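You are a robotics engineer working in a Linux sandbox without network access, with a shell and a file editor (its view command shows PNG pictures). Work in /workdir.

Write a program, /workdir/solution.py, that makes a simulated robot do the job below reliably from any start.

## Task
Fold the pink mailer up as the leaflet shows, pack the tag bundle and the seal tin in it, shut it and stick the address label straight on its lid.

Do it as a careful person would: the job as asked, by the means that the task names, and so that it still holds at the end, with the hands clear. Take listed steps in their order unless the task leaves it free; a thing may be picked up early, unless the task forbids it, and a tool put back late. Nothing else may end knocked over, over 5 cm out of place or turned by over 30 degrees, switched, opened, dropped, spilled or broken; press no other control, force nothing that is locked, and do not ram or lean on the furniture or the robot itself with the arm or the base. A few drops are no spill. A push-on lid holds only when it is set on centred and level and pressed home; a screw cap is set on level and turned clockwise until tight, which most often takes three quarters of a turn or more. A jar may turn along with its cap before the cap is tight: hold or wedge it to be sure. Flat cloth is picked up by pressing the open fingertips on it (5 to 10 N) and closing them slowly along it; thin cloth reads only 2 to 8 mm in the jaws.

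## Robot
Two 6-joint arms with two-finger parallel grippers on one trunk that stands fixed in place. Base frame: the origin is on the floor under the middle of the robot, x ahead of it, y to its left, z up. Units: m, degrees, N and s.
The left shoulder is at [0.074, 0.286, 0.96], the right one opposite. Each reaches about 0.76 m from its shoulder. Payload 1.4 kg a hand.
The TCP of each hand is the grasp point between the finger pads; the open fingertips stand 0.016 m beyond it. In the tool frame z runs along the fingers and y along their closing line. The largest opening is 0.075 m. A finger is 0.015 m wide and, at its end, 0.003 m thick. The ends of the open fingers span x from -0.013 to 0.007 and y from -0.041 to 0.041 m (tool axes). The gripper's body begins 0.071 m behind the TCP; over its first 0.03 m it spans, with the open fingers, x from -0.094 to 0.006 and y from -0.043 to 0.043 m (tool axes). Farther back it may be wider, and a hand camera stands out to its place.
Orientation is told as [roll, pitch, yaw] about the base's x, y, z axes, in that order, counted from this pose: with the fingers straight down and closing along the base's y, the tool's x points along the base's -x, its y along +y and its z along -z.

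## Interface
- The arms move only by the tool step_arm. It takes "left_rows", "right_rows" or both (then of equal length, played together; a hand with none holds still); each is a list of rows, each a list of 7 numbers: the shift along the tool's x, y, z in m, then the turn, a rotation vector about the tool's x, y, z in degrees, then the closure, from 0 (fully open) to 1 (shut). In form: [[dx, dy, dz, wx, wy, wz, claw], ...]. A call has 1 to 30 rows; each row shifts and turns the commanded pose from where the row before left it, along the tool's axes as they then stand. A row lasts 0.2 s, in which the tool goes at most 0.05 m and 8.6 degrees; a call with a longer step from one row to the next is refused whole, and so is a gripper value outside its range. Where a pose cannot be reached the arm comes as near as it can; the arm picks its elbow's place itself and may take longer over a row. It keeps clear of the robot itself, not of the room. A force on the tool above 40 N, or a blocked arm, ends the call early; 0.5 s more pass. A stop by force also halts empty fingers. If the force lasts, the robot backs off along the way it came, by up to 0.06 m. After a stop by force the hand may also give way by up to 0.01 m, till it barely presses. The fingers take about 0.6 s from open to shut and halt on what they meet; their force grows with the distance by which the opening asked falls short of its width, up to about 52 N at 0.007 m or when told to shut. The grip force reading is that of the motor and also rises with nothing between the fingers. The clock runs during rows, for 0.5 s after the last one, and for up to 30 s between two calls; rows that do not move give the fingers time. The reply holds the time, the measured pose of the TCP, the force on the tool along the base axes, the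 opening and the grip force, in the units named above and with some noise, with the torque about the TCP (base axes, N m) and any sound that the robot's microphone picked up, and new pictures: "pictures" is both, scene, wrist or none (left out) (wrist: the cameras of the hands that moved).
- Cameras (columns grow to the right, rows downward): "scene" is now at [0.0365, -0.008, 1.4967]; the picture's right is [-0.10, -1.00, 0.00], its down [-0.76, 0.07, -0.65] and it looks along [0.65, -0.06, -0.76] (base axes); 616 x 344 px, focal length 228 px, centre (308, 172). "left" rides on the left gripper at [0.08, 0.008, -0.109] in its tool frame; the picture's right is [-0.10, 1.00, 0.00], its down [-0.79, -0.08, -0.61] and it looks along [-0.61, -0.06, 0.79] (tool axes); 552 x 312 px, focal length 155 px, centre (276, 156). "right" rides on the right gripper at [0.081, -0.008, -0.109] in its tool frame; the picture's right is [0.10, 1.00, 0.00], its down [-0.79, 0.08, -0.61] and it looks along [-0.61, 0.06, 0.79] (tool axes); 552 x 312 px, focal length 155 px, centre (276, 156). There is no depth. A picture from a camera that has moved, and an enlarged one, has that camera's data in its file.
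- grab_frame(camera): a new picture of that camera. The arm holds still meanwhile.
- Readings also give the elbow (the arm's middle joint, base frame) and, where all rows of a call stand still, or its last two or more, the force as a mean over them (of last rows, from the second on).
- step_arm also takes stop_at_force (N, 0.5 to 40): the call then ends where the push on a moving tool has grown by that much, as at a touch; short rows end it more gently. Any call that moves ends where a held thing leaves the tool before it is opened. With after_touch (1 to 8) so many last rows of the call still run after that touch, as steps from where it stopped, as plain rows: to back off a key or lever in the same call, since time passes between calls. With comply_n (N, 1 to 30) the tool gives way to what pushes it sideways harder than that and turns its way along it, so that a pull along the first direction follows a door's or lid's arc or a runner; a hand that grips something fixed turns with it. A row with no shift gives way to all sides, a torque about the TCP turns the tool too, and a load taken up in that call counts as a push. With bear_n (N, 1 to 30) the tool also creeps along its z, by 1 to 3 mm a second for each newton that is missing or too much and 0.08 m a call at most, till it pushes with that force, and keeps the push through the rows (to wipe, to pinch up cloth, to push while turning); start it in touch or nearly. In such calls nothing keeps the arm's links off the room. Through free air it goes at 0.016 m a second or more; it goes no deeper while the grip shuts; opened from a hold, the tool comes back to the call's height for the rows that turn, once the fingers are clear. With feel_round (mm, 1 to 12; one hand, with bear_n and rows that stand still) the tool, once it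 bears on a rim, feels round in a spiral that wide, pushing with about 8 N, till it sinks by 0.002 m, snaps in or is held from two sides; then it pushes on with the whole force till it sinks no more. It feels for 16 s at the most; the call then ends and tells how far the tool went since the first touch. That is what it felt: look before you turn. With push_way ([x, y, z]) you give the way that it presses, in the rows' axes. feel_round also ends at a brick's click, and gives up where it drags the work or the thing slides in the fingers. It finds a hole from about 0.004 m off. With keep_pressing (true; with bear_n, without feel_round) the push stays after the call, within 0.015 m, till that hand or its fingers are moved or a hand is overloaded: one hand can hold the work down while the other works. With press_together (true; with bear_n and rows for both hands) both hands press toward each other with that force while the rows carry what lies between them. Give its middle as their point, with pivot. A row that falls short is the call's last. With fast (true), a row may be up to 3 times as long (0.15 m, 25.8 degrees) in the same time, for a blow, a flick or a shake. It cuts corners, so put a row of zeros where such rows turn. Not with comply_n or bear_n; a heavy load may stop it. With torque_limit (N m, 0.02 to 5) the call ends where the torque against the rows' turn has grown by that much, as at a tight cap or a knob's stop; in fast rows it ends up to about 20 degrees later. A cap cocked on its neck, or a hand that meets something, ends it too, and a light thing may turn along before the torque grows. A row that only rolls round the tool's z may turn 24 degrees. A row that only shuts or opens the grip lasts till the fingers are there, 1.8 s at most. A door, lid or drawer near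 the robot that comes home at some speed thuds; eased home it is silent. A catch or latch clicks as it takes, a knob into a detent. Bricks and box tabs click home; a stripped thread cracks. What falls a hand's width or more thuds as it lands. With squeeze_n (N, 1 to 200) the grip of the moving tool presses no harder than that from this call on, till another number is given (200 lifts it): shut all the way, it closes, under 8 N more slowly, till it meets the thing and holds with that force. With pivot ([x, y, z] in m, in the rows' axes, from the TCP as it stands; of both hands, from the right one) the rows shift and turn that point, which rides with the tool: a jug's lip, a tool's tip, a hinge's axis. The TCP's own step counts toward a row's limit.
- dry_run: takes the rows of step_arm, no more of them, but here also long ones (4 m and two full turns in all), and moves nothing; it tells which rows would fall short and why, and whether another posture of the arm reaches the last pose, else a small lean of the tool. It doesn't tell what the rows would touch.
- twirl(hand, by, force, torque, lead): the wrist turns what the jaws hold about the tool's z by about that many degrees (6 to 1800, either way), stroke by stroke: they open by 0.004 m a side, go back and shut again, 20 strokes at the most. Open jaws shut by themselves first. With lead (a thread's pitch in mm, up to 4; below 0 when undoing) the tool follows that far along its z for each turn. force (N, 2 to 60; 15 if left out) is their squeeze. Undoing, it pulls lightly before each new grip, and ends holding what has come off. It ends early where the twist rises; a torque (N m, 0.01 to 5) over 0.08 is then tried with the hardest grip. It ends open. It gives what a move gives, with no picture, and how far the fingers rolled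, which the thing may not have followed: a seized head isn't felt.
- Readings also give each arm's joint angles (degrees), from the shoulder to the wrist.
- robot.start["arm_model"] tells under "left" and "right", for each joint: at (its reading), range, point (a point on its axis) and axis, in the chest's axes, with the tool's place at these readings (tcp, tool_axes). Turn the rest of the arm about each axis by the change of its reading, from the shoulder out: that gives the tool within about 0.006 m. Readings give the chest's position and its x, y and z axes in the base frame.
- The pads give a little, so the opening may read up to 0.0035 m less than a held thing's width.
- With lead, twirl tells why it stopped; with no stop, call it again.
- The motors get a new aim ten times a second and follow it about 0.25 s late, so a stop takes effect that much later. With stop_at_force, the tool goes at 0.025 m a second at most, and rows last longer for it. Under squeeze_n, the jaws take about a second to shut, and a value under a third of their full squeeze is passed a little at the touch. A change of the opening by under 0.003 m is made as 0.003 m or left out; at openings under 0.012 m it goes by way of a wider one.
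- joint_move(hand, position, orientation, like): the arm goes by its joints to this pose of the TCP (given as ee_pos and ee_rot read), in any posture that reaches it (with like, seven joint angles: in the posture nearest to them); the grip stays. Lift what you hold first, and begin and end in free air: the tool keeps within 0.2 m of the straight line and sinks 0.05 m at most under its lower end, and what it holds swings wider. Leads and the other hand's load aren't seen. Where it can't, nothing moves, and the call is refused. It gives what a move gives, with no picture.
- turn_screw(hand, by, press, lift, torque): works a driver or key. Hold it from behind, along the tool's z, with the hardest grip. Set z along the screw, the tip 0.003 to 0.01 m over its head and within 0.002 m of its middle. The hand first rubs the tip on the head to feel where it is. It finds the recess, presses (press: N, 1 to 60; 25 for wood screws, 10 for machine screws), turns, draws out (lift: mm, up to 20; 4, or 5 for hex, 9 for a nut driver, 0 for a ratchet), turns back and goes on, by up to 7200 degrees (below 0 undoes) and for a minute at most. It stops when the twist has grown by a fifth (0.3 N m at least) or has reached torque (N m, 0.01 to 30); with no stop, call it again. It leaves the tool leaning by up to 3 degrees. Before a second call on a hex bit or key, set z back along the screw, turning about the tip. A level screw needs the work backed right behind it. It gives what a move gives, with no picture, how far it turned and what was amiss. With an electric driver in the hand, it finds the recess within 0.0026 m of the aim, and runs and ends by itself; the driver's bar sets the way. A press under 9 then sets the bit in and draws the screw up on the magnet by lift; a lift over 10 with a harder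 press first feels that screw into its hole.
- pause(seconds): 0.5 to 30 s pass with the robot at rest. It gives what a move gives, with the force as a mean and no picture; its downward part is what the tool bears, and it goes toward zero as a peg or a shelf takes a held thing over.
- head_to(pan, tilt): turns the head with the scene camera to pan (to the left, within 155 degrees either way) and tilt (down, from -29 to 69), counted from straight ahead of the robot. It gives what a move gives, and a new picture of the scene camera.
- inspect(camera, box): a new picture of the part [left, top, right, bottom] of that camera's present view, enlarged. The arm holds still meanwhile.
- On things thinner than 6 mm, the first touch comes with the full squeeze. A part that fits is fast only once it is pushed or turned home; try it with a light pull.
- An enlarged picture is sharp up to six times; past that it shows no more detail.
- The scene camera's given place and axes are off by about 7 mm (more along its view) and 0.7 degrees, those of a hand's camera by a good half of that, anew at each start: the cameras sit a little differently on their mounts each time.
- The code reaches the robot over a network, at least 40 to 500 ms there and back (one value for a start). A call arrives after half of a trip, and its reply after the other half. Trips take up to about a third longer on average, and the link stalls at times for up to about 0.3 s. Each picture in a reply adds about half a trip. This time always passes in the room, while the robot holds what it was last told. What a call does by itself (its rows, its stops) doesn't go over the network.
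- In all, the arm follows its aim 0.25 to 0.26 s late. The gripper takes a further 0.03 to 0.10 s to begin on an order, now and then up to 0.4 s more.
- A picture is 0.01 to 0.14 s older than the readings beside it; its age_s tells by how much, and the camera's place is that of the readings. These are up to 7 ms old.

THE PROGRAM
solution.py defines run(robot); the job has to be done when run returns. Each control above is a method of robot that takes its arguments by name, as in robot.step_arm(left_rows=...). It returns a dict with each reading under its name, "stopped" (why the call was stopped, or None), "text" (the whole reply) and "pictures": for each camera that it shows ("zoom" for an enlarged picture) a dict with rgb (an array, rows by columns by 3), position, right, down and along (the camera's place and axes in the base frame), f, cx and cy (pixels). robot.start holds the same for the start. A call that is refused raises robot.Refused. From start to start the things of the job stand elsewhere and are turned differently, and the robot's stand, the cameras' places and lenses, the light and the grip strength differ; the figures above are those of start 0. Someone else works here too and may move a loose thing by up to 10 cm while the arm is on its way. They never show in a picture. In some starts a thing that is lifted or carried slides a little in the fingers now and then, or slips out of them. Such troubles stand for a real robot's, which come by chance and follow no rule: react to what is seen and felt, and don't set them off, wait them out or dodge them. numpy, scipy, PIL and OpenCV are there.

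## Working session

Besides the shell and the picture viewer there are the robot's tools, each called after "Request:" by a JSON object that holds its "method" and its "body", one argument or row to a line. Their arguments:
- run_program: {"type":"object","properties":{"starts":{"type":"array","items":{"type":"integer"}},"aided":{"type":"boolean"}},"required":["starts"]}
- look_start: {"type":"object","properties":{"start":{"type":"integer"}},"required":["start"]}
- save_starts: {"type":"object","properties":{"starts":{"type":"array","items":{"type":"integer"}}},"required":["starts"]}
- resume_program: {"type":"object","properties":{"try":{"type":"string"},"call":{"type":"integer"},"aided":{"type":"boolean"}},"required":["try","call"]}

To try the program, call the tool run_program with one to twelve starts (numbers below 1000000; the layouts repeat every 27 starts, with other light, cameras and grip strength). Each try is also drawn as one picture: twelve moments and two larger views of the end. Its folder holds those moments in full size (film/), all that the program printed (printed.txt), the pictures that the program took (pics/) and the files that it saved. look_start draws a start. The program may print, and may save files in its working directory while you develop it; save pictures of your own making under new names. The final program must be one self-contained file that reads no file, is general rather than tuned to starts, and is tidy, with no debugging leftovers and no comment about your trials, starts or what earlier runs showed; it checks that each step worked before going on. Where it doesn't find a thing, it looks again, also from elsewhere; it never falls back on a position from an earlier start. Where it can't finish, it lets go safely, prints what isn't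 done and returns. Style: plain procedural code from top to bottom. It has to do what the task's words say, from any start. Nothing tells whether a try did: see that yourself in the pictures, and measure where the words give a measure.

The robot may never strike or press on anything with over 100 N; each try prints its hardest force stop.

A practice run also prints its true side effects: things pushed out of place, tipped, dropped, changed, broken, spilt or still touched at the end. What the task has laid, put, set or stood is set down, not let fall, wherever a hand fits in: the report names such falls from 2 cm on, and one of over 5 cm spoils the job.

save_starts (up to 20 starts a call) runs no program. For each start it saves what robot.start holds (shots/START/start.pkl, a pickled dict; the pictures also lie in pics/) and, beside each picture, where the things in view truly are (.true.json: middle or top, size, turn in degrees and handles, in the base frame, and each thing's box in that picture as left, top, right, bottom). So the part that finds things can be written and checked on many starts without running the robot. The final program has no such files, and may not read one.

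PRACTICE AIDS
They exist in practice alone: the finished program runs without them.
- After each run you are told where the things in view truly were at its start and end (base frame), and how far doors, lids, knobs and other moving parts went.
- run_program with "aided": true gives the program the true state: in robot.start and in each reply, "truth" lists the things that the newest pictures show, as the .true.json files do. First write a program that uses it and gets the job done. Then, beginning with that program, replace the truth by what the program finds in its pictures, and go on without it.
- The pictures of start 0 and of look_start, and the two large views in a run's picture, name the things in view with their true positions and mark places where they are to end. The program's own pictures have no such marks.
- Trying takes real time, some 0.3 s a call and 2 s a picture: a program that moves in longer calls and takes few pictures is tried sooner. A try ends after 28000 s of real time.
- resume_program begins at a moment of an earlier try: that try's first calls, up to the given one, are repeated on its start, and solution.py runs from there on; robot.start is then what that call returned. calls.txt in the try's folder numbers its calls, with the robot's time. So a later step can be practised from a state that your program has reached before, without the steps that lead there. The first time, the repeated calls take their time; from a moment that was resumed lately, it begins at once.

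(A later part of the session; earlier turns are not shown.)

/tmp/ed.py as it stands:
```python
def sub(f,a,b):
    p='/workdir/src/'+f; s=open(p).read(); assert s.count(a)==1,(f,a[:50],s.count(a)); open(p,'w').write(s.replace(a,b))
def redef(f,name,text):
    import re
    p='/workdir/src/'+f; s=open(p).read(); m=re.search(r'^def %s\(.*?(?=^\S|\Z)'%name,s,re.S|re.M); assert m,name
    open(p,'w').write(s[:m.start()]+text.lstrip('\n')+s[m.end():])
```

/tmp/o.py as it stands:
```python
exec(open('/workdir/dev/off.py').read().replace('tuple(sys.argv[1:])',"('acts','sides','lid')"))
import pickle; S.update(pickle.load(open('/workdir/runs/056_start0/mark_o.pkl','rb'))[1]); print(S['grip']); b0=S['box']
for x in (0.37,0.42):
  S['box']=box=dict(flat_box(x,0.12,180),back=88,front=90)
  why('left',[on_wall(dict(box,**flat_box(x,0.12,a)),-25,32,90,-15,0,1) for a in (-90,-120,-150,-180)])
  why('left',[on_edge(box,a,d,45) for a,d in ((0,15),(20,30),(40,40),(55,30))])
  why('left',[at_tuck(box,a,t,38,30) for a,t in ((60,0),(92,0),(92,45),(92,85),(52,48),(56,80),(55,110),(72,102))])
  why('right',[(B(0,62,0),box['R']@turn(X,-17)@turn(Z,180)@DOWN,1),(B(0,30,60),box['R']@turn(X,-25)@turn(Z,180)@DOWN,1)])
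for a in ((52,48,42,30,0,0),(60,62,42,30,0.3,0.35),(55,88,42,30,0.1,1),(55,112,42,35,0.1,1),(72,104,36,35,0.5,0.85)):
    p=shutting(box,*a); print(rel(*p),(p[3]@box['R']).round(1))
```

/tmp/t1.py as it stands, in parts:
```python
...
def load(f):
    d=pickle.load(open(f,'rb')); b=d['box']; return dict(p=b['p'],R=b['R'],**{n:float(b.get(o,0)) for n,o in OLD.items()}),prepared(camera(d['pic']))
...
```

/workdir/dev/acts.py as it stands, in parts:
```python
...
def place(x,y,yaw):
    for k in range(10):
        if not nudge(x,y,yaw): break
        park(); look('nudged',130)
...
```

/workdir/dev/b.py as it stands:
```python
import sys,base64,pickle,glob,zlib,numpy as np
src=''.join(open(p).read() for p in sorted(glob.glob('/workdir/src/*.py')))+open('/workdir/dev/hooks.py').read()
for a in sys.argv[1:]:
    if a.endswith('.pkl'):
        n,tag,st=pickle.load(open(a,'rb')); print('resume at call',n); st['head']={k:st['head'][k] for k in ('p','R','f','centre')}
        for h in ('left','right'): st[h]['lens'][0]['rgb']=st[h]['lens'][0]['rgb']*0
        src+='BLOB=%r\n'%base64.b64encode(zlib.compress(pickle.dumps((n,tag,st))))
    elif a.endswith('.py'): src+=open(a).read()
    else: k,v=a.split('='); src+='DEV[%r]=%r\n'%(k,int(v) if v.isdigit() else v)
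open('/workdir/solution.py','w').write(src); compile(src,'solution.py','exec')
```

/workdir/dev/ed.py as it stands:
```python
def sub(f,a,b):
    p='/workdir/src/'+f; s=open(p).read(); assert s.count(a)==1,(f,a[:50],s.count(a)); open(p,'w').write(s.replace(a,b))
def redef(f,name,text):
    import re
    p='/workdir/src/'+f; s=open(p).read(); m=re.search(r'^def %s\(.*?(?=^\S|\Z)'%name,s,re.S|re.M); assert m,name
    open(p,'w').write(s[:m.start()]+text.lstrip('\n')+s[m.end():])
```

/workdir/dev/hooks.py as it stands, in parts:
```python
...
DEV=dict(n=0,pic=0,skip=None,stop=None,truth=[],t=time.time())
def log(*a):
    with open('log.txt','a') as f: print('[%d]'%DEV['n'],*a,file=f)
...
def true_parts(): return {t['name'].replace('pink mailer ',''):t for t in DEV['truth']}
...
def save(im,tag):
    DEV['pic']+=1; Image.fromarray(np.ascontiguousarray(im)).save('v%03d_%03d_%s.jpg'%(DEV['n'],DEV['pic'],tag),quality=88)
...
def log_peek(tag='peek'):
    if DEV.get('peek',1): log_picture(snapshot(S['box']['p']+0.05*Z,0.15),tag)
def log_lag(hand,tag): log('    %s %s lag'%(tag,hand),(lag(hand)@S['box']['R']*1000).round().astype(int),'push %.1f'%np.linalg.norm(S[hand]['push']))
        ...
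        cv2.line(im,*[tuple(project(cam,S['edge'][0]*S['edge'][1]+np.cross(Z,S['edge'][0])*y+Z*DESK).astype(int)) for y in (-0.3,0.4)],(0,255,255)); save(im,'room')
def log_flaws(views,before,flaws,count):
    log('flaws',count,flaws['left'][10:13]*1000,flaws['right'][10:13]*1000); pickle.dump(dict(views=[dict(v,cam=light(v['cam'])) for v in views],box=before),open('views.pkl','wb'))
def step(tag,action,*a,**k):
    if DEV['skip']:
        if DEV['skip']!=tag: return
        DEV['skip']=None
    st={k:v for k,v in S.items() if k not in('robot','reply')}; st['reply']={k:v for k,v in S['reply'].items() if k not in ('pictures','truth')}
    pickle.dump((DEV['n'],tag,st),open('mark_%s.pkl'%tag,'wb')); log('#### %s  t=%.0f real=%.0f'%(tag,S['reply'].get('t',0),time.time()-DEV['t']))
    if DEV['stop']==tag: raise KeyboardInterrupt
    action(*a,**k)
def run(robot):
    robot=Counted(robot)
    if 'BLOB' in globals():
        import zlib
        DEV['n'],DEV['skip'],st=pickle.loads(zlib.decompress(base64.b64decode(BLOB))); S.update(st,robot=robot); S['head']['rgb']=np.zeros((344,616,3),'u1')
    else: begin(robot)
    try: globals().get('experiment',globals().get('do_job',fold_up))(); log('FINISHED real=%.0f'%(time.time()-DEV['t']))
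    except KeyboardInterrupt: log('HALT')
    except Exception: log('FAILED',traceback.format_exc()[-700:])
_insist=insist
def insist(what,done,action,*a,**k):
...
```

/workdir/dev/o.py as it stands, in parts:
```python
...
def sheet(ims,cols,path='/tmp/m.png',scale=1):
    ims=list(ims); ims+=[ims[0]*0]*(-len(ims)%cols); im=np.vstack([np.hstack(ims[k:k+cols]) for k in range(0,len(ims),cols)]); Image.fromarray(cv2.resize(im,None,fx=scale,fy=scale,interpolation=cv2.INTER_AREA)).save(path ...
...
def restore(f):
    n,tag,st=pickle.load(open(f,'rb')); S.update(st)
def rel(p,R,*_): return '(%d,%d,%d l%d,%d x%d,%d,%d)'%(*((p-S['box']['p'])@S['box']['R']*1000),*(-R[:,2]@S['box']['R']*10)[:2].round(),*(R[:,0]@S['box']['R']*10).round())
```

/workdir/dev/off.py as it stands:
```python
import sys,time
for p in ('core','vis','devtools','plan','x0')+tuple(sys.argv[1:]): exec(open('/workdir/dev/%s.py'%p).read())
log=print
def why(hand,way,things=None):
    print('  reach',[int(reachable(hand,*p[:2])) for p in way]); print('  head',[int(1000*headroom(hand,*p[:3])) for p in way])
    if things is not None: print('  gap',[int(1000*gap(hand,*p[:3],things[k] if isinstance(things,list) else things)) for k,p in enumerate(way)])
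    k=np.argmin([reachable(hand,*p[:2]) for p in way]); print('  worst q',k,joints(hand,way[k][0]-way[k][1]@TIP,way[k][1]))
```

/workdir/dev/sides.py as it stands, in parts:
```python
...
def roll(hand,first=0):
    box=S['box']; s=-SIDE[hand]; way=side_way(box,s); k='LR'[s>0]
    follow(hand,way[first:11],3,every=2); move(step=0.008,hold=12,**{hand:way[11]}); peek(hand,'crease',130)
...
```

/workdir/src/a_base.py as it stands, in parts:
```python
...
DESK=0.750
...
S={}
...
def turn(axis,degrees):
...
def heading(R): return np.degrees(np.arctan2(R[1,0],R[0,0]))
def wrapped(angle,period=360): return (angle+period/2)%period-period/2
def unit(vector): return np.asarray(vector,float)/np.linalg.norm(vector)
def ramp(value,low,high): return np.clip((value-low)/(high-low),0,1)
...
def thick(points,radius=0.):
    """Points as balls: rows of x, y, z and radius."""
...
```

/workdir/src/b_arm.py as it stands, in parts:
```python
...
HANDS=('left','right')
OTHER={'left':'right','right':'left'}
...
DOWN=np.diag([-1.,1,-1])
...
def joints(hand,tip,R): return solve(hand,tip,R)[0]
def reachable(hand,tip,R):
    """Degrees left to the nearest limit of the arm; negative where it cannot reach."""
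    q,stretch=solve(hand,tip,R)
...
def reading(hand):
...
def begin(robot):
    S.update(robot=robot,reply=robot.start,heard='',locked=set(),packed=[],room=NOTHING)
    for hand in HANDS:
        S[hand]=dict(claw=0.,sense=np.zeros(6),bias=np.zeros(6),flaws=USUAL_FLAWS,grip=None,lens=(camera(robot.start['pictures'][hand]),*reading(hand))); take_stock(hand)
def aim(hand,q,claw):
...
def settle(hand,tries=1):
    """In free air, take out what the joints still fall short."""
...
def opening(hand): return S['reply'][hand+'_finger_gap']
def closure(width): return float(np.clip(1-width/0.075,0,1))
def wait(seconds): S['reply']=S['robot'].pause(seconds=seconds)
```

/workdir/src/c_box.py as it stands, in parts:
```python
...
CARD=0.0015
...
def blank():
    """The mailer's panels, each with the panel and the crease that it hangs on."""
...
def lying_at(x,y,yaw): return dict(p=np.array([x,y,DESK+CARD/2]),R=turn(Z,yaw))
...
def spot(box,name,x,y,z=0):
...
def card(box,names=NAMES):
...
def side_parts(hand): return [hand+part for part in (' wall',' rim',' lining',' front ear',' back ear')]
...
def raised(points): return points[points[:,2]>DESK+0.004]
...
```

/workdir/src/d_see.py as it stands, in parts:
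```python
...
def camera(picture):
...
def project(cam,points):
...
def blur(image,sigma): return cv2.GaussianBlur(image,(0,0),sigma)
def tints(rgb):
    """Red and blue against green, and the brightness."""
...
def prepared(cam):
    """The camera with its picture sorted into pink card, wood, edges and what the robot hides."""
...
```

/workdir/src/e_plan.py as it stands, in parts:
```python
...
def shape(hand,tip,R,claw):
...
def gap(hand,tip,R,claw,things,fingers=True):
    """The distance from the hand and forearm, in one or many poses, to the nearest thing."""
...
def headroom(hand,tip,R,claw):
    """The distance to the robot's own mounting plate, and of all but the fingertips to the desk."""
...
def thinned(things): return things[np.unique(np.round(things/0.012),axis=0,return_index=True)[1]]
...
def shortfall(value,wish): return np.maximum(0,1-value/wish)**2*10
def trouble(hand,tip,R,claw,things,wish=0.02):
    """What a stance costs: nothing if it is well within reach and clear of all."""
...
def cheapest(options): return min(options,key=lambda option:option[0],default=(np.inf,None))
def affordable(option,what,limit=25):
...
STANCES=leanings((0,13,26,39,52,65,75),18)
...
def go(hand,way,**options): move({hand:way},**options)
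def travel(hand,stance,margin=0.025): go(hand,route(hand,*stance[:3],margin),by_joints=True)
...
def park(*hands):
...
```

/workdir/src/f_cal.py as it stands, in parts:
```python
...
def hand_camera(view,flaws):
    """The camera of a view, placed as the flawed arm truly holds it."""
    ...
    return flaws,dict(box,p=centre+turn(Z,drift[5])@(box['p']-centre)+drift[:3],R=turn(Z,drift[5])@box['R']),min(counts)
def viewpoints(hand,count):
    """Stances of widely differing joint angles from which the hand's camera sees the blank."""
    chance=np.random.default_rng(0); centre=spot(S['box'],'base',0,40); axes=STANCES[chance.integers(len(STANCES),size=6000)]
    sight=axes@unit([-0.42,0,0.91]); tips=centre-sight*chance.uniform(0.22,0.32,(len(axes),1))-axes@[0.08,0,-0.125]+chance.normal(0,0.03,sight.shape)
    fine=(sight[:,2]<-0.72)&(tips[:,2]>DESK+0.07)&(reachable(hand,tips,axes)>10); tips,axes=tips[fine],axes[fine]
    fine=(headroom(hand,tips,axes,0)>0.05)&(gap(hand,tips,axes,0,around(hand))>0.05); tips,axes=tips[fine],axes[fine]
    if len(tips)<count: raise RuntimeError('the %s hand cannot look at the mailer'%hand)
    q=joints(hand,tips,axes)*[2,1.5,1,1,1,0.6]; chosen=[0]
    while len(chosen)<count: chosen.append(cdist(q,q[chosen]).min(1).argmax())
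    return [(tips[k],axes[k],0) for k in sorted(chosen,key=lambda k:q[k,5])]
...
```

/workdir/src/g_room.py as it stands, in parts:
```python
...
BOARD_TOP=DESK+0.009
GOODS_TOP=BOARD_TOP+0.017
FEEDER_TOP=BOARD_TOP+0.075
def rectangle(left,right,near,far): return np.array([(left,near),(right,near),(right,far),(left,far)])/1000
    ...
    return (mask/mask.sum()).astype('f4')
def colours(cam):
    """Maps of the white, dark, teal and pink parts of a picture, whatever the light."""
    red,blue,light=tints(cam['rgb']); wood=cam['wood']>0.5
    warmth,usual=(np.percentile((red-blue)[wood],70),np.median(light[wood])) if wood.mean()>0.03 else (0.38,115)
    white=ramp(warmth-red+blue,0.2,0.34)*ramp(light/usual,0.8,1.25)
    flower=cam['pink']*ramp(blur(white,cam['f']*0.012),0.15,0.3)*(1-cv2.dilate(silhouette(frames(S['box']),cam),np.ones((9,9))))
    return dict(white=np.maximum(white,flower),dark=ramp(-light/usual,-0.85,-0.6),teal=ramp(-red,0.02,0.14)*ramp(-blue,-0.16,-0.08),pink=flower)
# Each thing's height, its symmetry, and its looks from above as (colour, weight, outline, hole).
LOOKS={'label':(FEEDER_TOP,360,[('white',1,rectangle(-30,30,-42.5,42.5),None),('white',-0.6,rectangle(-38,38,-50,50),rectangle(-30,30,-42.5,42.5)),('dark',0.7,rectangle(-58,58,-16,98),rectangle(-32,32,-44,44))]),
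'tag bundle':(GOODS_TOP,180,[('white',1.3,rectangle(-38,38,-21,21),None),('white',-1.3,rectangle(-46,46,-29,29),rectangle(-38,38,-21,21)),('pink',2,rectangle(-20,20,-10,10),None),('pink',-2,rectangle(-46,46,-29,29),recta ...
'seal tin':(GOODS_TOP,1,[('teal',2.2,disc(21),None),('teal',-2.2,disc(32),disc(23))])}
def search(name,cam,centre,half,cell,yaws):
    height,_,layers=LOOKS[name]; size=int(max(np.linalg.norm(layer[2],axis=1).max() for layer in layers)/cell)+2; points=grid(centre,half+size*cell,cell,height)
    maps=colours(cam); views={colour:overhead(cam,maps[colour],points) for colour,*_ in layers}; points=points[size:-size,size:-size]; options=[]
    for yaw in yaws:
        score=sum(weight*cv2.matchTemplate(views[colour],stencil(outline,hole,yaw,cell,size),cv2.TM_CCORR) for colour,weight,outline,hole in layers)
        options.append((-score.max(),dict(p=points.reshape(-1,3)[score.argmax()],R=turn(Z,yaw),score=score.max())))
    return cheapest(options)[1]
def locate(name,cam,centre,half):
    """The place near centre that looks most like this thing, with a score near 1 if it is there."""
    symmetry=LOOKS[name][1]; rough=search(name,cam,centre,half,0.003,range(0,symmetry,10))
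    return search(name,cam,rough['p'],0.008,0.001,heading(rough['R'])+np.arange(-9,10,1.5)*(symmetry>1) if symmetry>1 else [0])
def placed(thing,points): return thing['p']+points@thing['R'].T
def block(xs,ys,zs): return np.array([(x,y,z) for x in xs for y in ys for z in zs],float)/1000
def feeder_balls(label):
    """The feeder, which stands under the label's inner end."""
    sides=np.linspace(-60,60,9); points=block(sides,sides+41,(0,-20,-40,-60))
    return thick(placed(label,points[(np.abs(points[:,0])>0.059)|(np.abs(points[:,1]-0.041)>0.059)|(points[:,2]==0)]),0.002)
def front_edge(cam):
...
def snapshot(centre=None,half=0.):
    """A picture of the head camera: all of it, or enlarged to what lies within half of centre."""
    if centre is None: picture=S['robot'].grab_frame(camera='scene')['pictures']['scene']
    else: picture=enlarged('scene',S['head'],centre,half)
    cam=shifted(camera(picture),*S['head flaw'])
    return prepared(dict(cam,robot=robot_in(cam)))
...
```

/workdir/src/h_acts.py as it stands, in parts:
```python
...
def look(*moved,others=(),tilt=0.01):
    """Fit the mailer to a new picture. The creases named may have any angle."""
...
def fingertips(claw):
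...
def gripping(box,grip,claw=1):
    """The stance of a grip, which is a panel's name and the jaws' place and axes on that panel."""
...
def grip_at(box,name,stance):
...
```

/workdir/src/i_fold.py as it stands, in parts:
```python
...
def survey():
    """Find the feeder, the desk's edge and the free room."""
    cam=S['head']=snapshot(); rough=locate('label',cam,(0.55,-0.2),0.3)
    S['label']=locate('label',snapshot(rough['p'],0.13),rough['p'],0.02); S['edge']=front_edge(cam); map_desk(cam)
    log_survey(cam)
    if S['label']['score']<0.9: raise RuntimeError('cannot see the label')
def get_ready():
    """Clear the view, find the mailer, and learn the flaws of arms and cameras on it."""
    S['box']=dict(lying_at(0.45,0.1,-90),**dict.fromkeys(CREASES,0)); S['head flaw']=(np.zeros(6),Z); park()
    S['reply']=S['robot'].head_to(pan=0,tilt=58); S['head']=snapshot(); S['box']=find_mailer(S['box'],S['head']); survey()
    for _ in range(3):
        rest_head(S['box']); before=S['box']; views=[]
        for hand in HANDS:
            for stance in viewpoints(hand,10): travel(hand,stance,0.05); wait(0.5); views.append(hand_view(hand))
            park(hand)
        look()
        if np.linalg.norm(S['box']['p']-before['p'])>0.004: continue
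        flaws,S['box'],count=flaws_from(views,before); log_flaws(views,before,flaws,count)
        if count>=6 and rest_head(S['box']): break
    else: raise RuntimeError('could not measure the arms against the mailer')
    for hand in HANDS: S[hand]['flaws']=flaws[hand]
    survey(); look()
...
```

```bash
cd /workdir; cat > /tmp/e.py <<'E'
exec(open('/workdir/dev/ed.py').read())
sub('g_room.py',"# Each thing's height, its symmetry, and its looks","# Each thing's symmetry, and its looks")
sub('g_room.py',"'label':(FEEDER_TOP,360,","'label':(360,")
sub('g_room.py',"(GOODS_TOP,180,","(180,")
sub('g_room.py',"(GOODS_TOP,1,","(1,")
sub('g_room.py',"GOODS_TOP=BOARD_TOP+0.017\n","")
sub('g_room.py',"height,_,layers=LOOKS[name];","layers=LOOKS[name][1];")
sub('g_room.py',"half+size*cell,cell,height)","half+size*cell,cell,centre[2])")
sub('g_room.py',"symmetry=LOOKS[name][1]","symmetry=LOOKS[name][0]")
sub('i_fold.py',"(0.55,-0.2),0.3)","(0.55,-0.2,FEEDER_TOP),0.3)")
E
python3 /tmp/e.py; cat > /tmp/a.py <<'E'
exec(open('/workdir/dev/o.py').read())
d=pickle.load(open('runs/065_start0/survey.pkl','rb')); S['box']=d['box']; cam=prepared(d['zoom']); L=d['label']
c=placed(L,np.array([0,-0.1,-0.058]))
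for n in ('tag bundle','seal tin'):
    t=time.time(); f=locate(n,cam,c,0.15); print(n,f['p'],heading(f['R']),f['score'],time.time()-t)
m=colours(cam); g=lambda a:np.dstack([(a*255).astype('u1')]*3)
sheet([cam['rgb'],g(m['white']),g(m['pink']),g(m['teal'])],2,scale=1.2)
E
python3 /tmp/a.py
```

```text
tag bundle [ 0.437 -0.336  0.776] 161.5 1.366668 0.0819389820098877
seal tin [ 0.423 -0.413  0.776] 0.0 2.016091 0.018763303756713867
```

View /tmp/m.png

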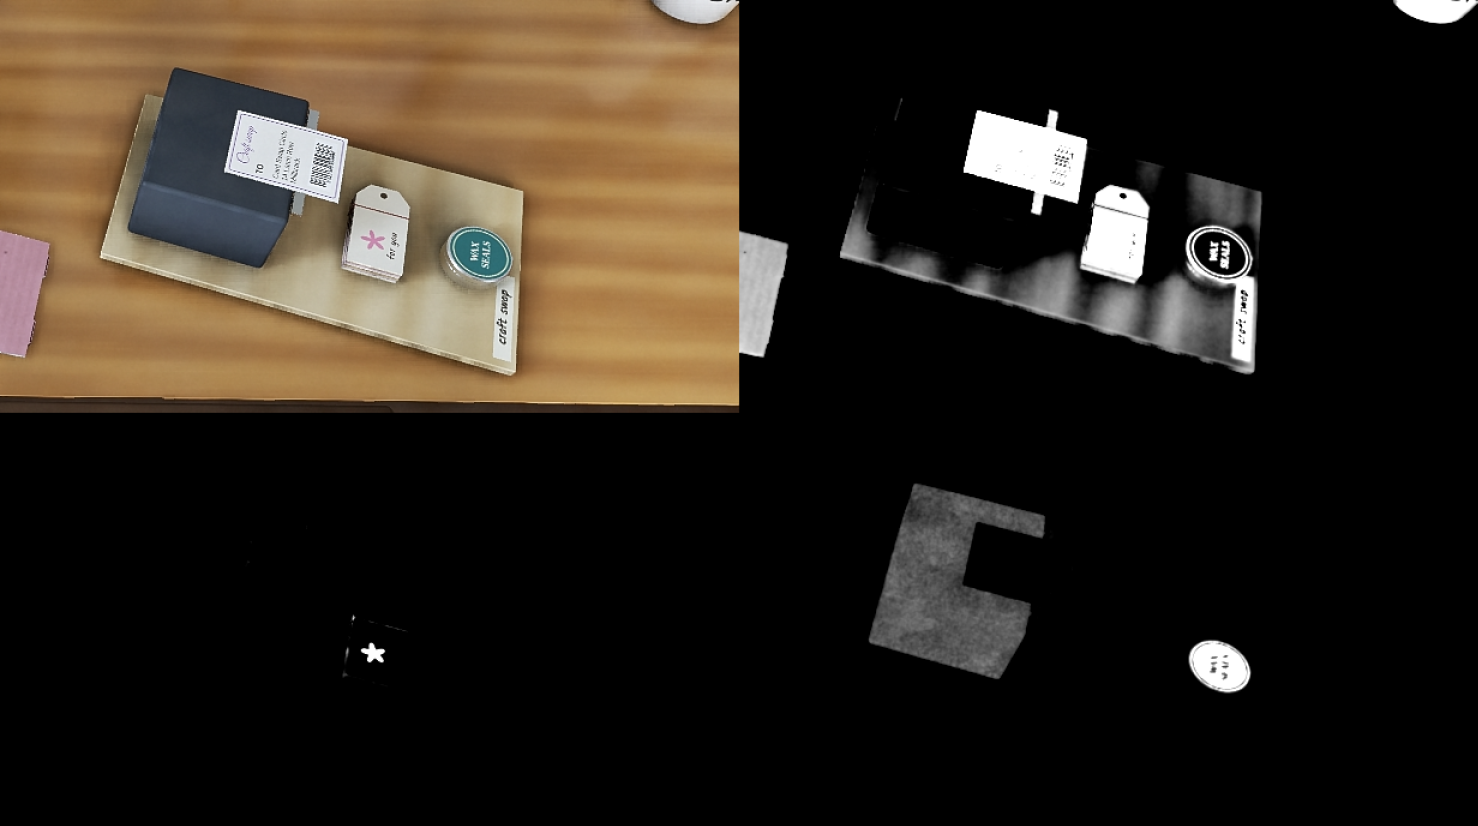

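```bash
cd /workdir; cat > src/j_pack.py <<'E'
#= Packing
THICKNESS=0.017
# Each of the goods: its width and length, the height of what is seen of it, and its x in the mailer.
GOODS={'tag bundle':(0.042,0.076,0.009,-33),'seal tin':(0.05,0.05,0.017,31)}
def is_inside(point): return (np.abs((point-S['box']['p'])@S['box']['R'])[:2]<[0.075,0.05]).all()
def ground(point):
    """The height of the board, the mailer's base or the desk at a place."""
    x,y,_=(point-S['label']['p'])@S['label']['R']
    return BOARD_TOP if abs(x)<0.09 and abs(y+0.045)<0.165 else DESK+CARD*is_inside(point)
def sight(name,cam,centre,half):
    """Find one of the goods in a picture, from which the label is blacked out."""
    rgb=np.array(cam['rgb']); corners=placed(S['label'],block((-33,33),(-45,45),[0]))
    if ((corners-cam['p'])@cam['R'][:,2]).min()>0.03: cv2.fillConvexPoly(rgb,cv2.convexHull(project(cam,corners).astype('i4')),0)
    for reach in (half,0.03):
        thing=locate(name,dict(cam,rgb=rgb),np.r_[centre[:2],ground(centre)+GOODS[name][2]],reach); centre=thing['p']
    log_sight(name,cam,thing)
    return dict(thing,p=np.r_[centre[:2],ground(centre)])
def seek(name):
    """Look on the board, then on the whole desk, then down from the right hand."""
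    board=placed(S['label'],np.array([0,-0.12,-0.06])); thing=sight(name,snapshot(board,0.17),board,0.17)
    if thing['score']>0.6: return thing
    thing=sight(name,snapshot(),np.array([0.48,-0.1,DESK]),0.3)
    if thing['score']>0.8: return thing
    for stance in viewpoints('right',board,3):
        travel('right',stance,0.04); thing=sight(name,seen_by('right'),board,0.2)
        if thing['score']>0.6: return thing
    raise RuntimeError('cannot find the '+name)
def goods_balls(name,thing):
    outline=np.pad(LOOKS[name][1][0][2],((0,0),(0,1)))
    return thinned(thick(placed(thing,np.linspace(outline,np.roll(outline,1,0),7).reshape(-1,3))+0.012*Z,0.003))
def graspings(hand,name,thing,things,claw,slack):
    """The cheapest stances that take a thing by its width, with room to rise straight up."""
    yaws=np.arange(0,360,15) if LOOKS[name][0]==1 else np.array([a+b for a in (0,180) for b in (-slack,-slack/2,0,slack/2,slack)])
    choices=np.array([(yaw,lean,tilt) for yaw in yaws for lean in range(-60,61,10) for tilt in (-12,-6,0,6,12)])
    axes=thing['R']@Rotation.from_euler('ZYX',choices,degrees=True).as_matrix()@DOWN
    tips=thing['p']+0.003*axes[:,:,2]*[1,1,0]+(0.0015-(fingertips(claw)@axes[:,2].T).min(0))[:,None]*Z
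    cost=(choices[:,2]/8)**2+(choices[:,1]/60)**2+(LOOKS[name][0]>1)*(wrapped(choices[:,0],180)/15)**2+shortfall(-axes[:,2]@unit([-0.5,0,0.87]),0.7)
    fine=reachable(hand,tips,axes)>1; tips,axes,cost,things=tips[fine],axes[fine],cost[fine],thinned(things)
    if fine.any(): cost+=np.max([trouble(hand,tips+up*Z,axes,claw,things,0.014) for up in (0,0.04,0.08)],0)
    return tips,axes,cost
def plan_packing(name,thing):
    """A hand, and its stances to pick the thing up and to set it down nearly level in the mailer."""
    width,length,_,x=GOODS[name]; box=S['box']; options=[]; claw=closure(width+0.018); goal=dict(p=spot(box,'base',x,-2,0.75),R=box['R']@turn(Z,90))
    others=np.concatenate([goods_balls(n,S[n]) for n in GOODS if n!=name and n in S]+[raised(card(box)),S['room']])
    for hand in HANDS:
        picks,places=graspings(hand,name,thing,others,claw,20),graspings(hand,name,goal,others,closure(width+0.007),16)
        slant=cdist(picks[1][:,2],places[1][:,2]); cost=picks[2][:,None]+places[2]+(slant*length/0.01)**2
        if not cost.size: continue
        i,j=np.unravel_index(cost.argmin(),cost.shape); placing=places[0][j]+slant[i,j]*length/2*Z,places[1][j]
        options.append((cost[i,j],(hand,(picks[0][i],picks[1][i],claw),grip_at(box,'base',placing))))
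    return affordable(cheapest(options),'pack the '+name,35)
def lifted_by(stance,height,claw=None): return stance[0]+height*Z,stance[1],claw or stance[2]
def aim_at(name):
    """Bring a hand over the thing, and correct its stance by what its own camera sees."""
    thing=seek(name)
    for _ in range(3):
        hand,(tip,R,claw),placing=plan_packing(name,thing); park(OTHER[hand]); travel(hand,(tip+0.055*Z,R,claw)); settle(hand,2)
        before,thing=thing,sight(name,seen_by(hand),thing['p'],0.12); spin=wrapped(heading(thing['R'])-heading(before['R']),180); S[name]=thing
        if thing['score']<0.6: raise RuntimeError('lost sight of the '+name)
        if np.linalg.norm(thing['p']-before['p'])<0.006 and abs(spin)<8: break
    return hand,(tip+thing['p']-before['p'],R,claw),placing
def check_load(hand,name):
    log('load',name,opening(hand))
    if not -0.012<opening(hand)-GOODS[name][0]<0.008: raise RuntimeError('the %s is not in the jaws'%name)
def pack(name):
    hand,picking,placing=aim_at(name); ajar=closure(GOODS[name][0]+0.007)
    go(hand,lifted_by(picking,0.025)); settle(hand); go(hand,picking,step=0.008,hold=1); log_lag(hand,'pick')
    S[hand]['load']=picking; go(hand,(None,None,1),hold=8,squeeze_n=25); check_load(hand,name)
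    go(hand,lifted_by(picking,0.08,1),step=0.015); check_load(hand,name); look()
    placing=gripping(S['box'],placing); travel(hand,lifted_by(placing,0.09),0.05); go(hand,lifted_by(placing,0.07)); settle(hand,2); check_load(hand,name); log_peek()
    go(hand,[placing,(*placing,-2*Z)],step=0.01,hold=1); log_lag(hand,'place'); go(hand,(None,None,ajar),hold=3); S[hand]['load']=None; log_peek()
    go(hand,lifted_by(placing,0.08,ajar),step=0.015,squeeze_n=200)
def is_packed(name):
    box=S['box']; thing=sight(name,snapshot(box['p'],0.12),box['p'],0.07); inside=thing['score']>0.6 and is_inside(thing['p'])
    if inside: S[name]=thing
    return inside
def pack_up():
    S['seal tin']=seek('seal tin')
    for name in GOODS: step(name[:3],insist,'pack the '+name,lambda:is_packed(name),pack,name)
E
cat > /tmp/e.py <<'E'
exec(open('/workdir/dev/ed.py').read())
redef('g_room.py','colours','''
def colours(cam):
    """Maps of the white, dark and teal parts of a picture, whatever the light."""
    red,blue,light=tints(cam['rgb']); wood=cam['wood']>0.5
    warmth,usual=(np.percentile((red-blue)[wood],70),np.median(light[wood])) if wood.mean()>0.03 else (0.38,115)
    white=ramp(warmth-red+blue,0.2,0.34)*ramp(light/usual,0.8,1.25)*(1-cam['pink'])
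    return dict(white=white,dark=ramp(-light/usual,-0.85,-0.6),teal=ramp(-red,0.02,0.14)*ramp(-blue,-0.16,-0.08))
''')
sub('g_room.py',",('pink',2,rectangle(-20,20,-10,10),None),('pink',-2,rectangle(-46,46,-29,29),rectangle(-38,38,-21,21))]","]")
sub('g_room.py',"        options.append((-score.max()","        score=blur(score,0.002/cell); options.append((-score.max()")
sub('g_room.py',"thick(placed(label,points[(np.abs(points[:,0])>0.059)|(np.abs(points[:,1]-0.041)>0.059)|(points[:,2]==0)]),0.002)","thick(placed(label,np.r_[points[shell],block((-30,-10,10,30),(-42,-30),[0])]),0.002)")
sub('g_room.py',"points=block(sides,sides+41,(0,-20,-40,-60))\n","points=block(sides,sides+41,(0,-20,-40,-60)); shell=(np.abs(points[:,:2]-[0,0.041]).max(1)>0.059)|(points[:,2]==0)\n")
sub('g_room.py',"The feeder, which stands under the label's inner end.","The feeder, which stands under the label's inner end, and the label's free end.")
sub('f_cal.py',"def viewpoints(hand,count):","def viewpoints(hand,centre,count):")
sub('f_cal.py',"from which the hand's camera sees the blank.","from which the hand's camera sees a place.")
sub('f_cal.py'," centre=spot(S['box'],'base',0,40); axes=STANCES"," axes=STANCES")
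sub('f_cal.py',"cannot look at the mailer","cannot look from there")
sub('i_fold.py',"viewpoints(hand,10): travel(hand,stance,0.05); wait(0.5); views","viewpoints(hand,spot(before,'base',0,40),10): travel(hand,stance,0.05); views")
redef('f_cal.py','hand_view','''
def hand_view(hand):
    """A picture of a hand's camera, with the readings that go with it."""
    wait(0.5); picture=S['robot'].grab_frame(camera=hand)['pictures'][hand]
    return dict(hand=hand,reading=reading(hand),sense=S[hand]['sense'],cam=prepared(camera(picture)))
''')
redef('f_cal.py','lens_of','''
def seen_by(hand): return hand_camera(hand_view(hand),S[hand]['flaws'])
''')
sub('b_arm.py',"grip=None,lens=(camera(robot.start['pictures'][hand]),*reading(hand)))","grip=None,load=None)")
sub('b_arm.py',"packed=[],","")
redef('g_room.py','enlarged','''
def enlarged(centre,half):
    cam=S['head']; height,width=cam['rgb'].shape[:2]; tall=np.clip(cam['f']*half/((centre-cam['p'])@cam['R'][:,2]),height/12,height/2); size=np.array([tall*width/height,tall])
    middle=np.clip(project(cam,centre),size,[width,height]-size)
    return S['robot'].inspect(camera='scene',box=[int(v) for v in (*(middle-size),*(middle+size))])['pictures']['zoom']
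''')
sub('g_room.py',"enlarged('scene',S['head'],centre,half)","enlarged(centre,half)")
s=open('/workdir/dev/hooks.py').read()
s=s.replace("def log_flaws","""def log_sight(name,cam,thing):
    t=true_parts().get(name); log('  sight',name,(thing['p']*1000).round(),round(heading(thing['R'])),'%.2f'%thing['score'],t and ((np.array(t['centre'])*1000).round(),t['yaw'],t['tilt']))
    im=np.array(cam['rgb'])
    for u in project(cam,goods_balls(name,thing)[:,:3]-0.012*Z) if name in GOODS else project(cam,placed(thing,block((-30,0,30),(-42.5,0,42.5),[0]))): cv2.circle(im,tuple(np.round(np.clip(u,-999,9999)).astype(int)),1,(255,0,0),-1)
    save(im,'sight'); pickle.dump(dict(cam=light(cam),name=name,thing=thing,truth=DEV['truth'],label=S['label'],box=S['box']),open('sight%03d.pkl'%DEV['n'],'wb'))
def log_flaws""")
s=s.replace("globals().get('do_job',fold_up))()","dev_job)()").replace("_insist=insist","def dev_job():\n    for f in ('fold_up','pack_up','shut_up','label_it'):\n        if f in globals(): globals()[f]()\n_insist=insist")
open('/workdir/dev/hooks.py','w').write(s)
s=open('/workdir/dev/b.py').read()
s=s.replace("        for h in ('left','right'): st[h]['lens'][0]['rgb']=st[h]['lens'][0]['rgb']*0\n","        for h in ('left','right'): st[h].pop('lens',0); st[h].setdefault('load',None)\n")
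open('/workdir/dev/b.py','w').write(s)
sub('j_pack.py',"    S['seal tin']=seek('seal tin')\n","")
sub('j_pack.py',"    thing=seek(name)\n","    for other in GOODS:\n        if other not in S and other!=name: S[other]=seek(other)\n    thing=seek(name)\n")
E
python3 /tmp/e.py; cat > /tmp/a.py <<'E'
exec(open('/workdir/dev/o.py').read())
restore('runs/072_start0/mark_sright.pkl'); S['box'].update(dict.fromkeys(side_parts('right'),90)); S['box'].update(lying_at(0.385,0.15,-90))
LAY=pickle.load(open('/tmp/lay.pkl','rb')); log=lambda *a:print(a[1][5:],end=' ')
for k,(L,F,yaw) in LAY.items():
    S['label']=dict(p=L,R=F); S['room']=thinned(feeder_balls(S['label'])); print('\n',k,end=': ')
    for n,o in (('tag bundle',-0.09),('seal tin',-0.167)): S[n]=dict(p=np.r_[(L+F[:,1]*o)[:2],BOARD_TOP],R=F)
    for n in GOODS:
        t=time.time()
        try:
            h,pick,pl=plan_packing(n,S[n]); print(h[0],S[n]['p'][:2],'lean %d'%np.degrees(np.arccos(-pick[1][2,2])),rel(*gripping(S['box'],pl)),'slant %d'%np.degrees(np.linalg.norm(pick[1][2]-pl[2][2])),'%.1fs'%(time.time()-t),end=' | ')
        except RuntimeError as e: print('FAIL',S[n]['p'][:2],end=' | ')
        S[n]=dict(p=spot(S['box'],'base',GOODS[n][3],0,1),R=S['box']['R']@turn(Z,90))
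E
python3 /tmp/a.py
```

```text
 0: 8.9 r [ 0.436 -0.348] lean 32 (-33,0,11 l2,-5 x1,-9,-5) slant 5 0.2s | 7.4 r [ 0.412 -0.421] lean 20 (30,0,13 l0,-5 x2,-8,-5) slant 11 0.7s | 
 1: 8.9 r [ 0.532 -0.26 ] lean 32 (-33,0,11 l2,-5 x1,-9,-5) slant 5 0.1s | 7.4 r [ 0.574 -0.325] lean 20 (30,0,13 l0,-5 x2,-8,-5) slant 11 0.5s | 
 2: 15.4 r [ 0.546 -0.283] lean 32 (-33,0,11 l2,-5 x1,-9,-5) slant 5 0.2s | 7.5 r [ 0.62  -0.303] lean 29 (30,0,10 l0,-5 x2,-8,-5) slant 5 0.4s | 
 3: 12.7 r [ 0.405 -0.216] lean 32 (-33,0,18 l2,-5 x1,-9,-5) slant 15 0.1s | 7.4 r [ 0.385 -0.142] lean 19 (30,0,13 l0,-5 x2,-8,-5) slant 11 0.7s | 
 4: 40.3 FAIL [ 0.636 -0.149] | 20.5 r [ 0.712 -0.161] lean 50 (30,0,16 l0,-5 x2,-8,-5) slant 19 0.3s | 
 5: 8.9 r [ 0.563 -0.299] lean 32 (-33,0,11 l2,-5 x1,-9,-5) slant 5 0.1s | 7.4 r [ 0.588 -0.372] lean 20 (30,0,13 l0,-5 x2,-8,-5) slant 11 0.4s | 
 6: 12.6 r [ 0.627 -0.156] lean 41 (-33,0,15 l2,-5 x1,-9,-5) slant 11 0.1s | 10.3 r [ 0.674 -0.217] lean 39 (30,0,12 l0,-5 x2,-8,-5) slant 11 0.3s | 
 7: 12.7 r [ 0.506 -0.145] lean 32 (-33,0,18 l2,-5 x1,-9,-5) slant 15 0.1s | 7.4 r [ 0.494 -0.069] lean 20 (30,0,13 l0,-5 x2,-8,-5) slant 11 0.6s | 
 8: 12.7 r [ 0.485 -0.161] lean 32 (-33,0,18 l2,-5 x1,-9,-5) slant 15 0.1s | 7.4 r [ 0.482 -0.084] lean 20 (30,0,13 l0,-5 x2,-8,-5) slant 11 0.5s | 
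 9: 8.9 r [ 0.529 -0.296] lean 32 (-33,0,11 l2,-5 x1,-9,-5) slant 5 0.1s | 7.4 r [ 0.566 -0.363] lean 20 (30,0,13 l0,-5 x2,-8,-5) slant 11 0.5s | 
 10: 11.2 l [ 0.446 -0.17 ] lean 32 (-33,0,11 l1,-5 x0,-9,-5) slant 5 0.2s | 7.4 r [ 0.372 -0.149] lean 20 (30,0,13 l0,-5 x2,-8,-5) slant 11 0.8s | 
 11: 27.6 r [ 0.707 -0.144] lean 51 (-33,0,18 l1,-6 x0,-8,-6) slant 16 0.1s | 21.7 r [ 0.706 -0.067] lean 50 (30,0,16 l0,-5 x2,-8,-5) slant 19 0.3s | 
 12: 8.9 r [ 0.427 -0.334] lean 32 (-33,0,11 l2,-5 x1,-9,-5) slant 5 0.1s | 7.4 r [ 0.452 -0.407] lean 20 (30,0,13 l0,-5 x2,-8,-5) slant 11 0.5s | 
 13: 8.9 r [ 0.602 -0.255] lean 32 (-33,0,11 l2,-5 x1,-9,-5) slant 5 0.1s | 7.5 r [ 0.609 -0.332] lean 29 (30,0,10 l0,-5 x2,-8,-5) slant 5 0.4s | 
 14: 8.9 r [ 0.464 -0.236] lean 32 (-33,0,11 l2,-5 x1,-9,-5) slant 5 0.2s | 7.4 r [ 0.39  -0.256] lean 20 (30,0,13 l0,-5 x2,-8,-5) slant 11 0.7s | 
 15: 8.9 r [ 0.515 -0.269] lean 32 (-33,0,11 l2,-5 x1,-9,-5) slant 5 0.1s | 7.4 r [ 0.571 -0.322] lean 20 (30,0,13 l0,-5 x2,-8,-5) slant 11 0.4s | 
 16: 12.7 r [ 0.495 -0.273] lean 32 (-33,0,18 l2,-5 x1,-9,-5) slant 15 0.1s | 7.4 r [ 0.54  -0.211] lean 20 (30,0,13 l0,-5 x2,-8,-5) slant 11 0.5s | 
 17: 8.9 r [ 0.535 -0.347] lean 32 (-33,0,11 l2,-5 x1,-9,-5) slant 5 0.1s | 7.4 r [ 0.519 -0.422] lean 20 (30,0,13 l0,-5 x2,-8,-5) slant 11 0.6s | 
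 18: 8.9 r [ 0.552 -0.371] lean 32 (-33,0,11 l2,-5 x1,-9,-5) slant 5 0.1s | 7.4 r [ 0.521 -0.441] lean 20 (30,0,13 l0,-5 x2,-8,-5) slant 11 0.5s | 
 19: 8.9 r [ 0.532 -0.232] lean 32 (-33,0,11 l2,-5 x1,-9,-5) slant 5 0.1s | 7.4 r [ 0.543 -0.308] lean 20 (30,0,13 l0,-5 x2,-8,-5) slant 11 0.5s | 
 20: 8.9 r [ 0.469 -0.272] lean 32 (-33,0,11 l2,-5 x1,-9,-5) slant 5 0.1s | 7.4 r [ 0.53  -0.318] lean 20 (30,0,13 l0,-5 x2,-8,-5) slant 11 0.6s | 
 21: 65.2 FAIL [ 0.645 -0.075] | 118.7 FAIL [ 0.718 -0.05 ] | 
 22: 12.6 r [ 0.648 -0.17 ] lean 41 (-33,0,15 l2,-5 x1,-9,-5) slant 11 0.1s | 10.3 r [ 0.674 -0.242] lean 39 (30,0,12 l0,-5 x2,-8,-5) slant 11 0.4s | 
 23: 26.2 r [ 0.588 -0.21 ] lean 39 (-33,0,15 l2,-5 x1,-9,-5) slant 11 0.1s | 10.3 r [ 0.653 -0.169] lean 39 (30,0,12 l0,-5 x2,-8,-5) slant 11 0.4s | 
 24: 30.9 r [ 0.67  -0.143] lean 50 (-33,0,16 l1,-6 x0,-8,-6) slant 13 0.1s | 20.5 r [ 0.693 -0.069] lean 50 (30,0,16 l0,-5 x2,-8,-5) slant 19 0.4s | 
 25: 12.7 r [ 0.457 -0.258] lean 32 (-33,0,18 l2,-5 x1,-9,-5) slant 15 0.1s | 7.4 r [ 0.453 -0.181] lean 19 (30,0,13 l0,-5 x2,-8,-5) slant 11 0.6s | 
 26: 40.3 FAIL [ 0.648 -0.276] | 22.7 r [ 0.725 -0.28 ] lean 51 (30,0,17 l0,-5 x2,-8,-5) slant 20 0.3s | 
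```

```bash
cd /workdir; cat > /tmp/a.py <<'E'
exec(open('/workdir/dev/o.py').read())
restore('runs/072_start0/mark_sright.pkl'); S['box'].update(dict.fromkeys(side_parts('right'),90)); S['box'].update(lying_at(0.385,0.15,-90))
LAY=pickle.load(open('/tmp/lay.pkl','rb'))
for k in (4,21,26,11,23,24):
    L,F,yaw=LAY[k]
    S['label']=dict(p=L,R=F); S['room']=thinned(feeder_balls(S['label']))
    for n,o in (('tag bundle',-0.09),('seal tin',-0.167)): S[n]=dict(p=np.r_[(L+F[:,1]*o)[:2],BOARD_TOP],R=F)
    for n in GOODS:
      for hand in HANDS:
        thing=S[n]; claw=closure(GOODS[n][0]+0.018)
        yaws=np.arange(0,360,8) if n[0]=='s' else [a+b for a in (0,180) for b in range(-40,41,8)]
        ch=np.array([(y,l,t) for y in yaws for l in range(-75,76,5) for t in range(-24,25,6)])
        axes=F@Rotation.from_euler('ZYX',ch,degrees=True).as_matrix()@DOWN
        tips=thing['p']+(0.0015-(fingertips(claw)@axes[:,2].T).min(0))[:,None]*Z
        f=reachable(hand,tips,axes)>0; tips,axes,ch=tips[f],axes[f],ch[f]
        if not f.any(): continue
        g=gap(hand,tips,axes,claw,S['room']); r=reachable(hand,tips,axes); h=headroom(hand,tips,axes,claw)
        c=shortfall(g,0.014)+shortfall(r,10)+3*shortfall(h-0.009,0.012)+(ch[:,2]/8)**2+(n[0]=='t')*(wrapped(ch[:,0],180)/15)**2
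        i=c.argmin(); print(k,n[:3],hand[0],'%.1f'%c[i],ch[i],'gap %d reach %d head %d'%(g[i]*1000,r[i],h[i]*1000),joints(hand,tips[i],axes[i]).round())
E
python3 /tmp/a.py
```

```text
4 tag l 319.3 [220 -60  12] gap -14 reach 1 head -14 [-37.  84. -58.   3.  -7.  11.]
4 tag r 11.0 [180  30   6] gap 0 reach 7 head 22 [  3.  75. -48.  50.  28. 107.]
4 sea r 0.6 [312 -45  -6] gap 14 reach 9 head 25 [ 10.  73. -46.  19.  10. -16.]
21 tag l 42.3 [172 -45  24] gap -9 reach 3 head 25 [-32.  78. -53.  17. -12.  32.]
21 tag r 30.9 [212 -40  12] gap -7 reach 9 head 39 [ 26.  71. -47.  34. -29.  53.]
21 sea l 509.8 [200 -65  18] gap 16 reach 0 head -27 [-28.  86. -58.  -4.  -3.  10.]
21 sea r 42.8 [320 -50 -24] gap -4 reach 5 head 12 [ 18.  78. -52.  11.  16. -31.]
26 tag r 25.5 [196  20  24] gap -1 reach 4 head 24 [ -9.  75. -52.  50.  26.  76.]
26 sea r 4.8 [320 -45 -12] gap 19 reach 4 head 27 [ -2.  75. -52.  25.  23. -36.]
11 tag r 10.3 [196 -45 -18] gap 5 reach 7 head 26 [ 19.  74. -49.  20. -19.   1.]
11 sea l 506.7 [128 -65  18] gap 71 reach 2 head -27 [-30.  85. -55.  -6.  -1.   9.]
11 sea r 7.7 [168 -45  18] gap 42 reach 4 head 27 [ 20.  76. -52.  18.  -4.  21.]
23 tag l 305.5 [212 -60 -18] gap -7 reach 0 head -14 [-43.  85. -60.   3.  -3.  -8.]
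23 tag r 1.0 [-8 35  0] gap 13 reach 8 head 19 [ 25.  76. -47.  62. -35. -89.]
23 sea l 1214.8 [184 -75  12] gap 44 reach 3 head -55 [-38.  89. -54. -20.  -4.   4.]
23 sea r 0.0 [200 -45   0] gap 36 reach 10 head 23 [ 20.  71. -45.  36. -37.  49.]
24 tag l 840.1 [180 -70 -18] gap 15 reach 0 head -41 [-35.  89. -58. -11.  -1.  -6.]
24 tag r 8.3 [188 -45 -12] gap 3 reach 7 head 26 [ 22.  73. -48.  30. -32.  25.]
24 sea l 265.8 [144 -60  18] gap 65 reach 2 head -13 [-31.  83. -56.   1.  -2.  11.]
24 sea r 1.6 [208 -45   6] gap 23 reach 6 head 25 [ 20.  75. -49.  19.  -0.   6.]
```

```bash
cd /workdir; cat > /tmp/e.py <<'E'
exec(open('/workdir/dev/ed.py').read())
sub('g_room.py',"block((-30,-10,10,30),(-42,-30),[0])","block(range(-36,37,12),[-30],[0])")
sub('g_room.py',"and the label's free end.","and its peel plate.")
E
python3 /tmp/e.py; sed -i "s/'ZYX',ch,/'ZXY',ch[:,[0,2,1]],/; s/range(-24,25,6)/range(-12,13,4)/; s/(ch\[:,2\]\/8)/(ch[:,2]\/6)/; s/shortfall(r,10)/shortfall(r,6)/; s/for hand in HANDS/for hand in HANDS[k!=21:]/" /tmp/a.py; python3 /tmp/a.py
```

```text
4 tag r 14.0 [180  35   8] gap 0 reach 9 head 17 [  2.  75. -46.  46.  33. 102.]
4 sea r 0.4 [312 -45  -4] gap 24 reach 7 head 26 [ 10.  74. -49.  21.  14. -20.]
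21 tag l 44.0 [196 -50  12] gap -12 reach 5 head 16 [-31.  77. -51.  14. -11.  24.]
21 tag r 34.7 [220 -40   8] gap -8 reach 5 head 40 [ 26.  73. -51.  38. -29.  52.]
21 sea l 396.1 [232 -65 -12] gap 17 reach 0 head -21 [-28.  87. -60.  -2.   3. -15.]
21 sea r 65.9 [304 -55 -12] gap 5 reach 3 head 4 [ 17.  79. -53.  12.  23. -31.]
26 tag r 25.8 [-24 -45   0] gap -7 reach 5 head 23 [ -7.  74. -51.  48.  42. -62.]
26 sea r 4.0 [312 -45 -12] gap 21 reach 9 head 30 [ -2.  73. -46.  21.  20. -38.]
11 tag r 2.2 [180 -45  -4] gap 8 reach 6 head 25 [ 17.  75. -50.  22. -14.   9.]
11 sea r 6.4 [200 -50 -12] gap 55 reach 9 head 17 [ 23.  74. -46.  11.  -9.  -8.]
23 tag r 1.5 [-8 35  0] gap 10 reach 8 head 19 [ 25.  76. -47.  62. -35. -89.]
23 sea r 0.0 [200 -45   0] gap 40 reach 10 head 23 [ 20.  71. -45.  36. -37.  49.]
24 tag r 1.0 [180 -45  -4] gap 10 reach 14 head 25 [ 21.  70. -41.  24. -28.  26.]
24 sea r 0.0 [216 -45   0] gap 29 reach 5 head 23 [ 20.  76. -51.  20.  -1.   1.]
```

```bash
cd /workdir; cat > /tmp/e.py <<'E'
exec(open('/workdir/dev/ed.py').read())
sub('j_pack.py',"np.array([(yaw,lean,tilt) for yaw in yaws for lean in range(-60,61,10) for tilt in (-12,-6,0,6,12)])","np.array([(yaw,slope,lean) for yaw in yaws for slope in (-10,-5,0,5,10) for lean in np.arange(-52.5,53,7.5)])")
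sub('j_pack.py',"'ZYX'","'ZXY'")
sub('j_pack.py',"(choices[:,2]/8)**2+(choices[:,1]/60)**2","(choices[:,1]/6)**2+(choices[:,2]/60)**2")
sub('j_pack.py',"things,0.014)","things,0.012)")
E
python3 /tmp/e.py; python3 dev/b.py runs/072_start0/mark_sright.pkl
```

```text
resume at call 320
```

Request:
{"method": "resume_program", "body": {
  "try": "072_start0",
  "call": 320,
  "aided": true
}}

```text
start 0: the program ran to its end; ended at 872 s after 84 calls; force stops 0; side effects: none; picture: runs/076_start0/film.png
truly, at the start (base frame, m): pink mailer middle [0.428, 0.124, 0.751], turned -103.0 degrees; tag bundle middle [0.436, -0.348, 0.768], turned -18.0 degrees; pink mailer inside top [0.432, 0.123, 0.752], turned -103.0 degrees; seal tin middle [0.412, -0.421, 0.767], turned -18.0 degrees; address label middle [0.464, -0.262, 0.834], turned -18.0 degrees; pink mailer right front ear middle [0.322, 0.038, 0.751], turned to -0.0 degrees (shut 90.0, open 0.0); pink mailer front wall middle [0.345, 0.143, 0.751], turned to 0.0 degrees (shut 90.0, open 0.0); pink mailer right outer wall middle [0.401, 0.012, 0.751], turned to -0.0 degrees (shut 90.0, open 0.0); pink mailer right wall top middle [0.394, -0.019, 0.751], turned to 0.0 degrees (shut 90.0, open 0.0); pink mailer right inner wall middle [0.387, -0.049, 0.751], turned to 0.0 degrees (shut 90.0, open 0.0); pink mailer right back ear middle [0.484, -0.001, 0.751], turned to 0.0 degrees (shut 90.0, open 0.0); pink mailer left front ear middle [0.371, 0.248, 0.751], turned to -0.0 degrees (shut 90.0, open 0.0); pink mailer back wall middle [0.511, 0.104, 0.751], turned to -0.0 degrees (shut 90.0, open 0.0); pink mailer left outer wall middle [0.454, 0.236, 0.751], turned to -0.0 degrees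 (shut 90.0, open 0.0); pink mailer left wall top middle [0.461, 0.266, 0.751], turned to 0.0 degrees (shut 90.0, open 0.0); label feeder middle [0.476, -0.223, 0.796], turned -18.0 degrees
truly, at the end (base frame, m): pink mailer middle [0.38, 0.144, 0.751], turned -91.0 degrees; tag bundle middle [0.374, 0.177, 0.761], turned 7.0 degrees; pink mailer inside top [0.384, 0.144, 0.752], turned -91.0 degrees; seal tin middle [0.412, -0.421, 0.767], turned -18.0 degrees; address label middle [0.441, -0.332, 0.759], turned -25.0 degrees; pink mailer left lid wing middle [0.434, 0.242, 0.865], turned to 9.1 degrees (shut 90.0, open 0.0); pink mailer left wall top middle [0.381, 0.227, 0.809], turned to 90.7 degrees (shut 90.0, open 0.0); pink mailer left outer wall middle [0.381, 0.23, 0.78], turned to 89.6 degrees (shut 90.0, open 0.0); pink mailer left inner wall middle [0.381, 0.225, 0.78], turned to 89.7 degrees (shut 90.0, open 0.0); swap goods board middle [0.45, -0.305, 0.754], turned -18.0 degrees; pink mailer tuck flap middle [0.435, 0.143, 0.945], turned to -0.1 degrees (shut 90.0, open 0.0); pink mailer lid middle [0.436, 0.143, 0.864], turned to 1.8 degrees (shut 90.0, open 0.0); label feeder middle [0.476, -0.223, 0.796], turned -18.0 degrees; pink mailer front wall middle [0.324, 0.144, 0.78], turned to 89.1 degrees (shut 90.0, open 0.0); pink mailer back wall middle [0.436, 0.143, 0.78], turned to 89.0 degrees (shut 90.0, open 0.0)
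truly, parts that move: pink mailer right front ear turns from 90 (shut) to 0 (open) degrees: -0 at the start, -0 to 90.1 on the way, 89.5 at the end; pink mailer front wall turns from 90 (shut) to 0 (open) degrees: 0 at the start, 0 to 89.1 on the way, 89.1 at the end; pink mailer right outer wall turns from 90 (shut) to 0 (open) degrees: -0 at the start, -0 to 90.5 on the way, 89.6 at the end; pink mailer right wall top turns from 90 (shut) to 0 (open) degrees: 0 at the start, -0.1 to 103.9 on the way, 88.5 at the end; pink mailer right inner wall turns from 90 (shut) to 0 (open) degrees: 0 at the start, 0 to 95.3 on the way, 91.9 at the end; pink mailer right back ear turns from 90 (shut) to 0 (open) degrees: 0 at the start, 0 to 90.1 on the way, 89.5 at the end; pink mailer left front ear turns from 90 (shut) to 0 (open) degrees: -0 at the start, -0 to -0 on the way, -0 at the end; pink mailer back wall turns from 90 (shut) to 0 (open) degrees: -0 at the start, -0 to 89 on the way, 89 at the end
```

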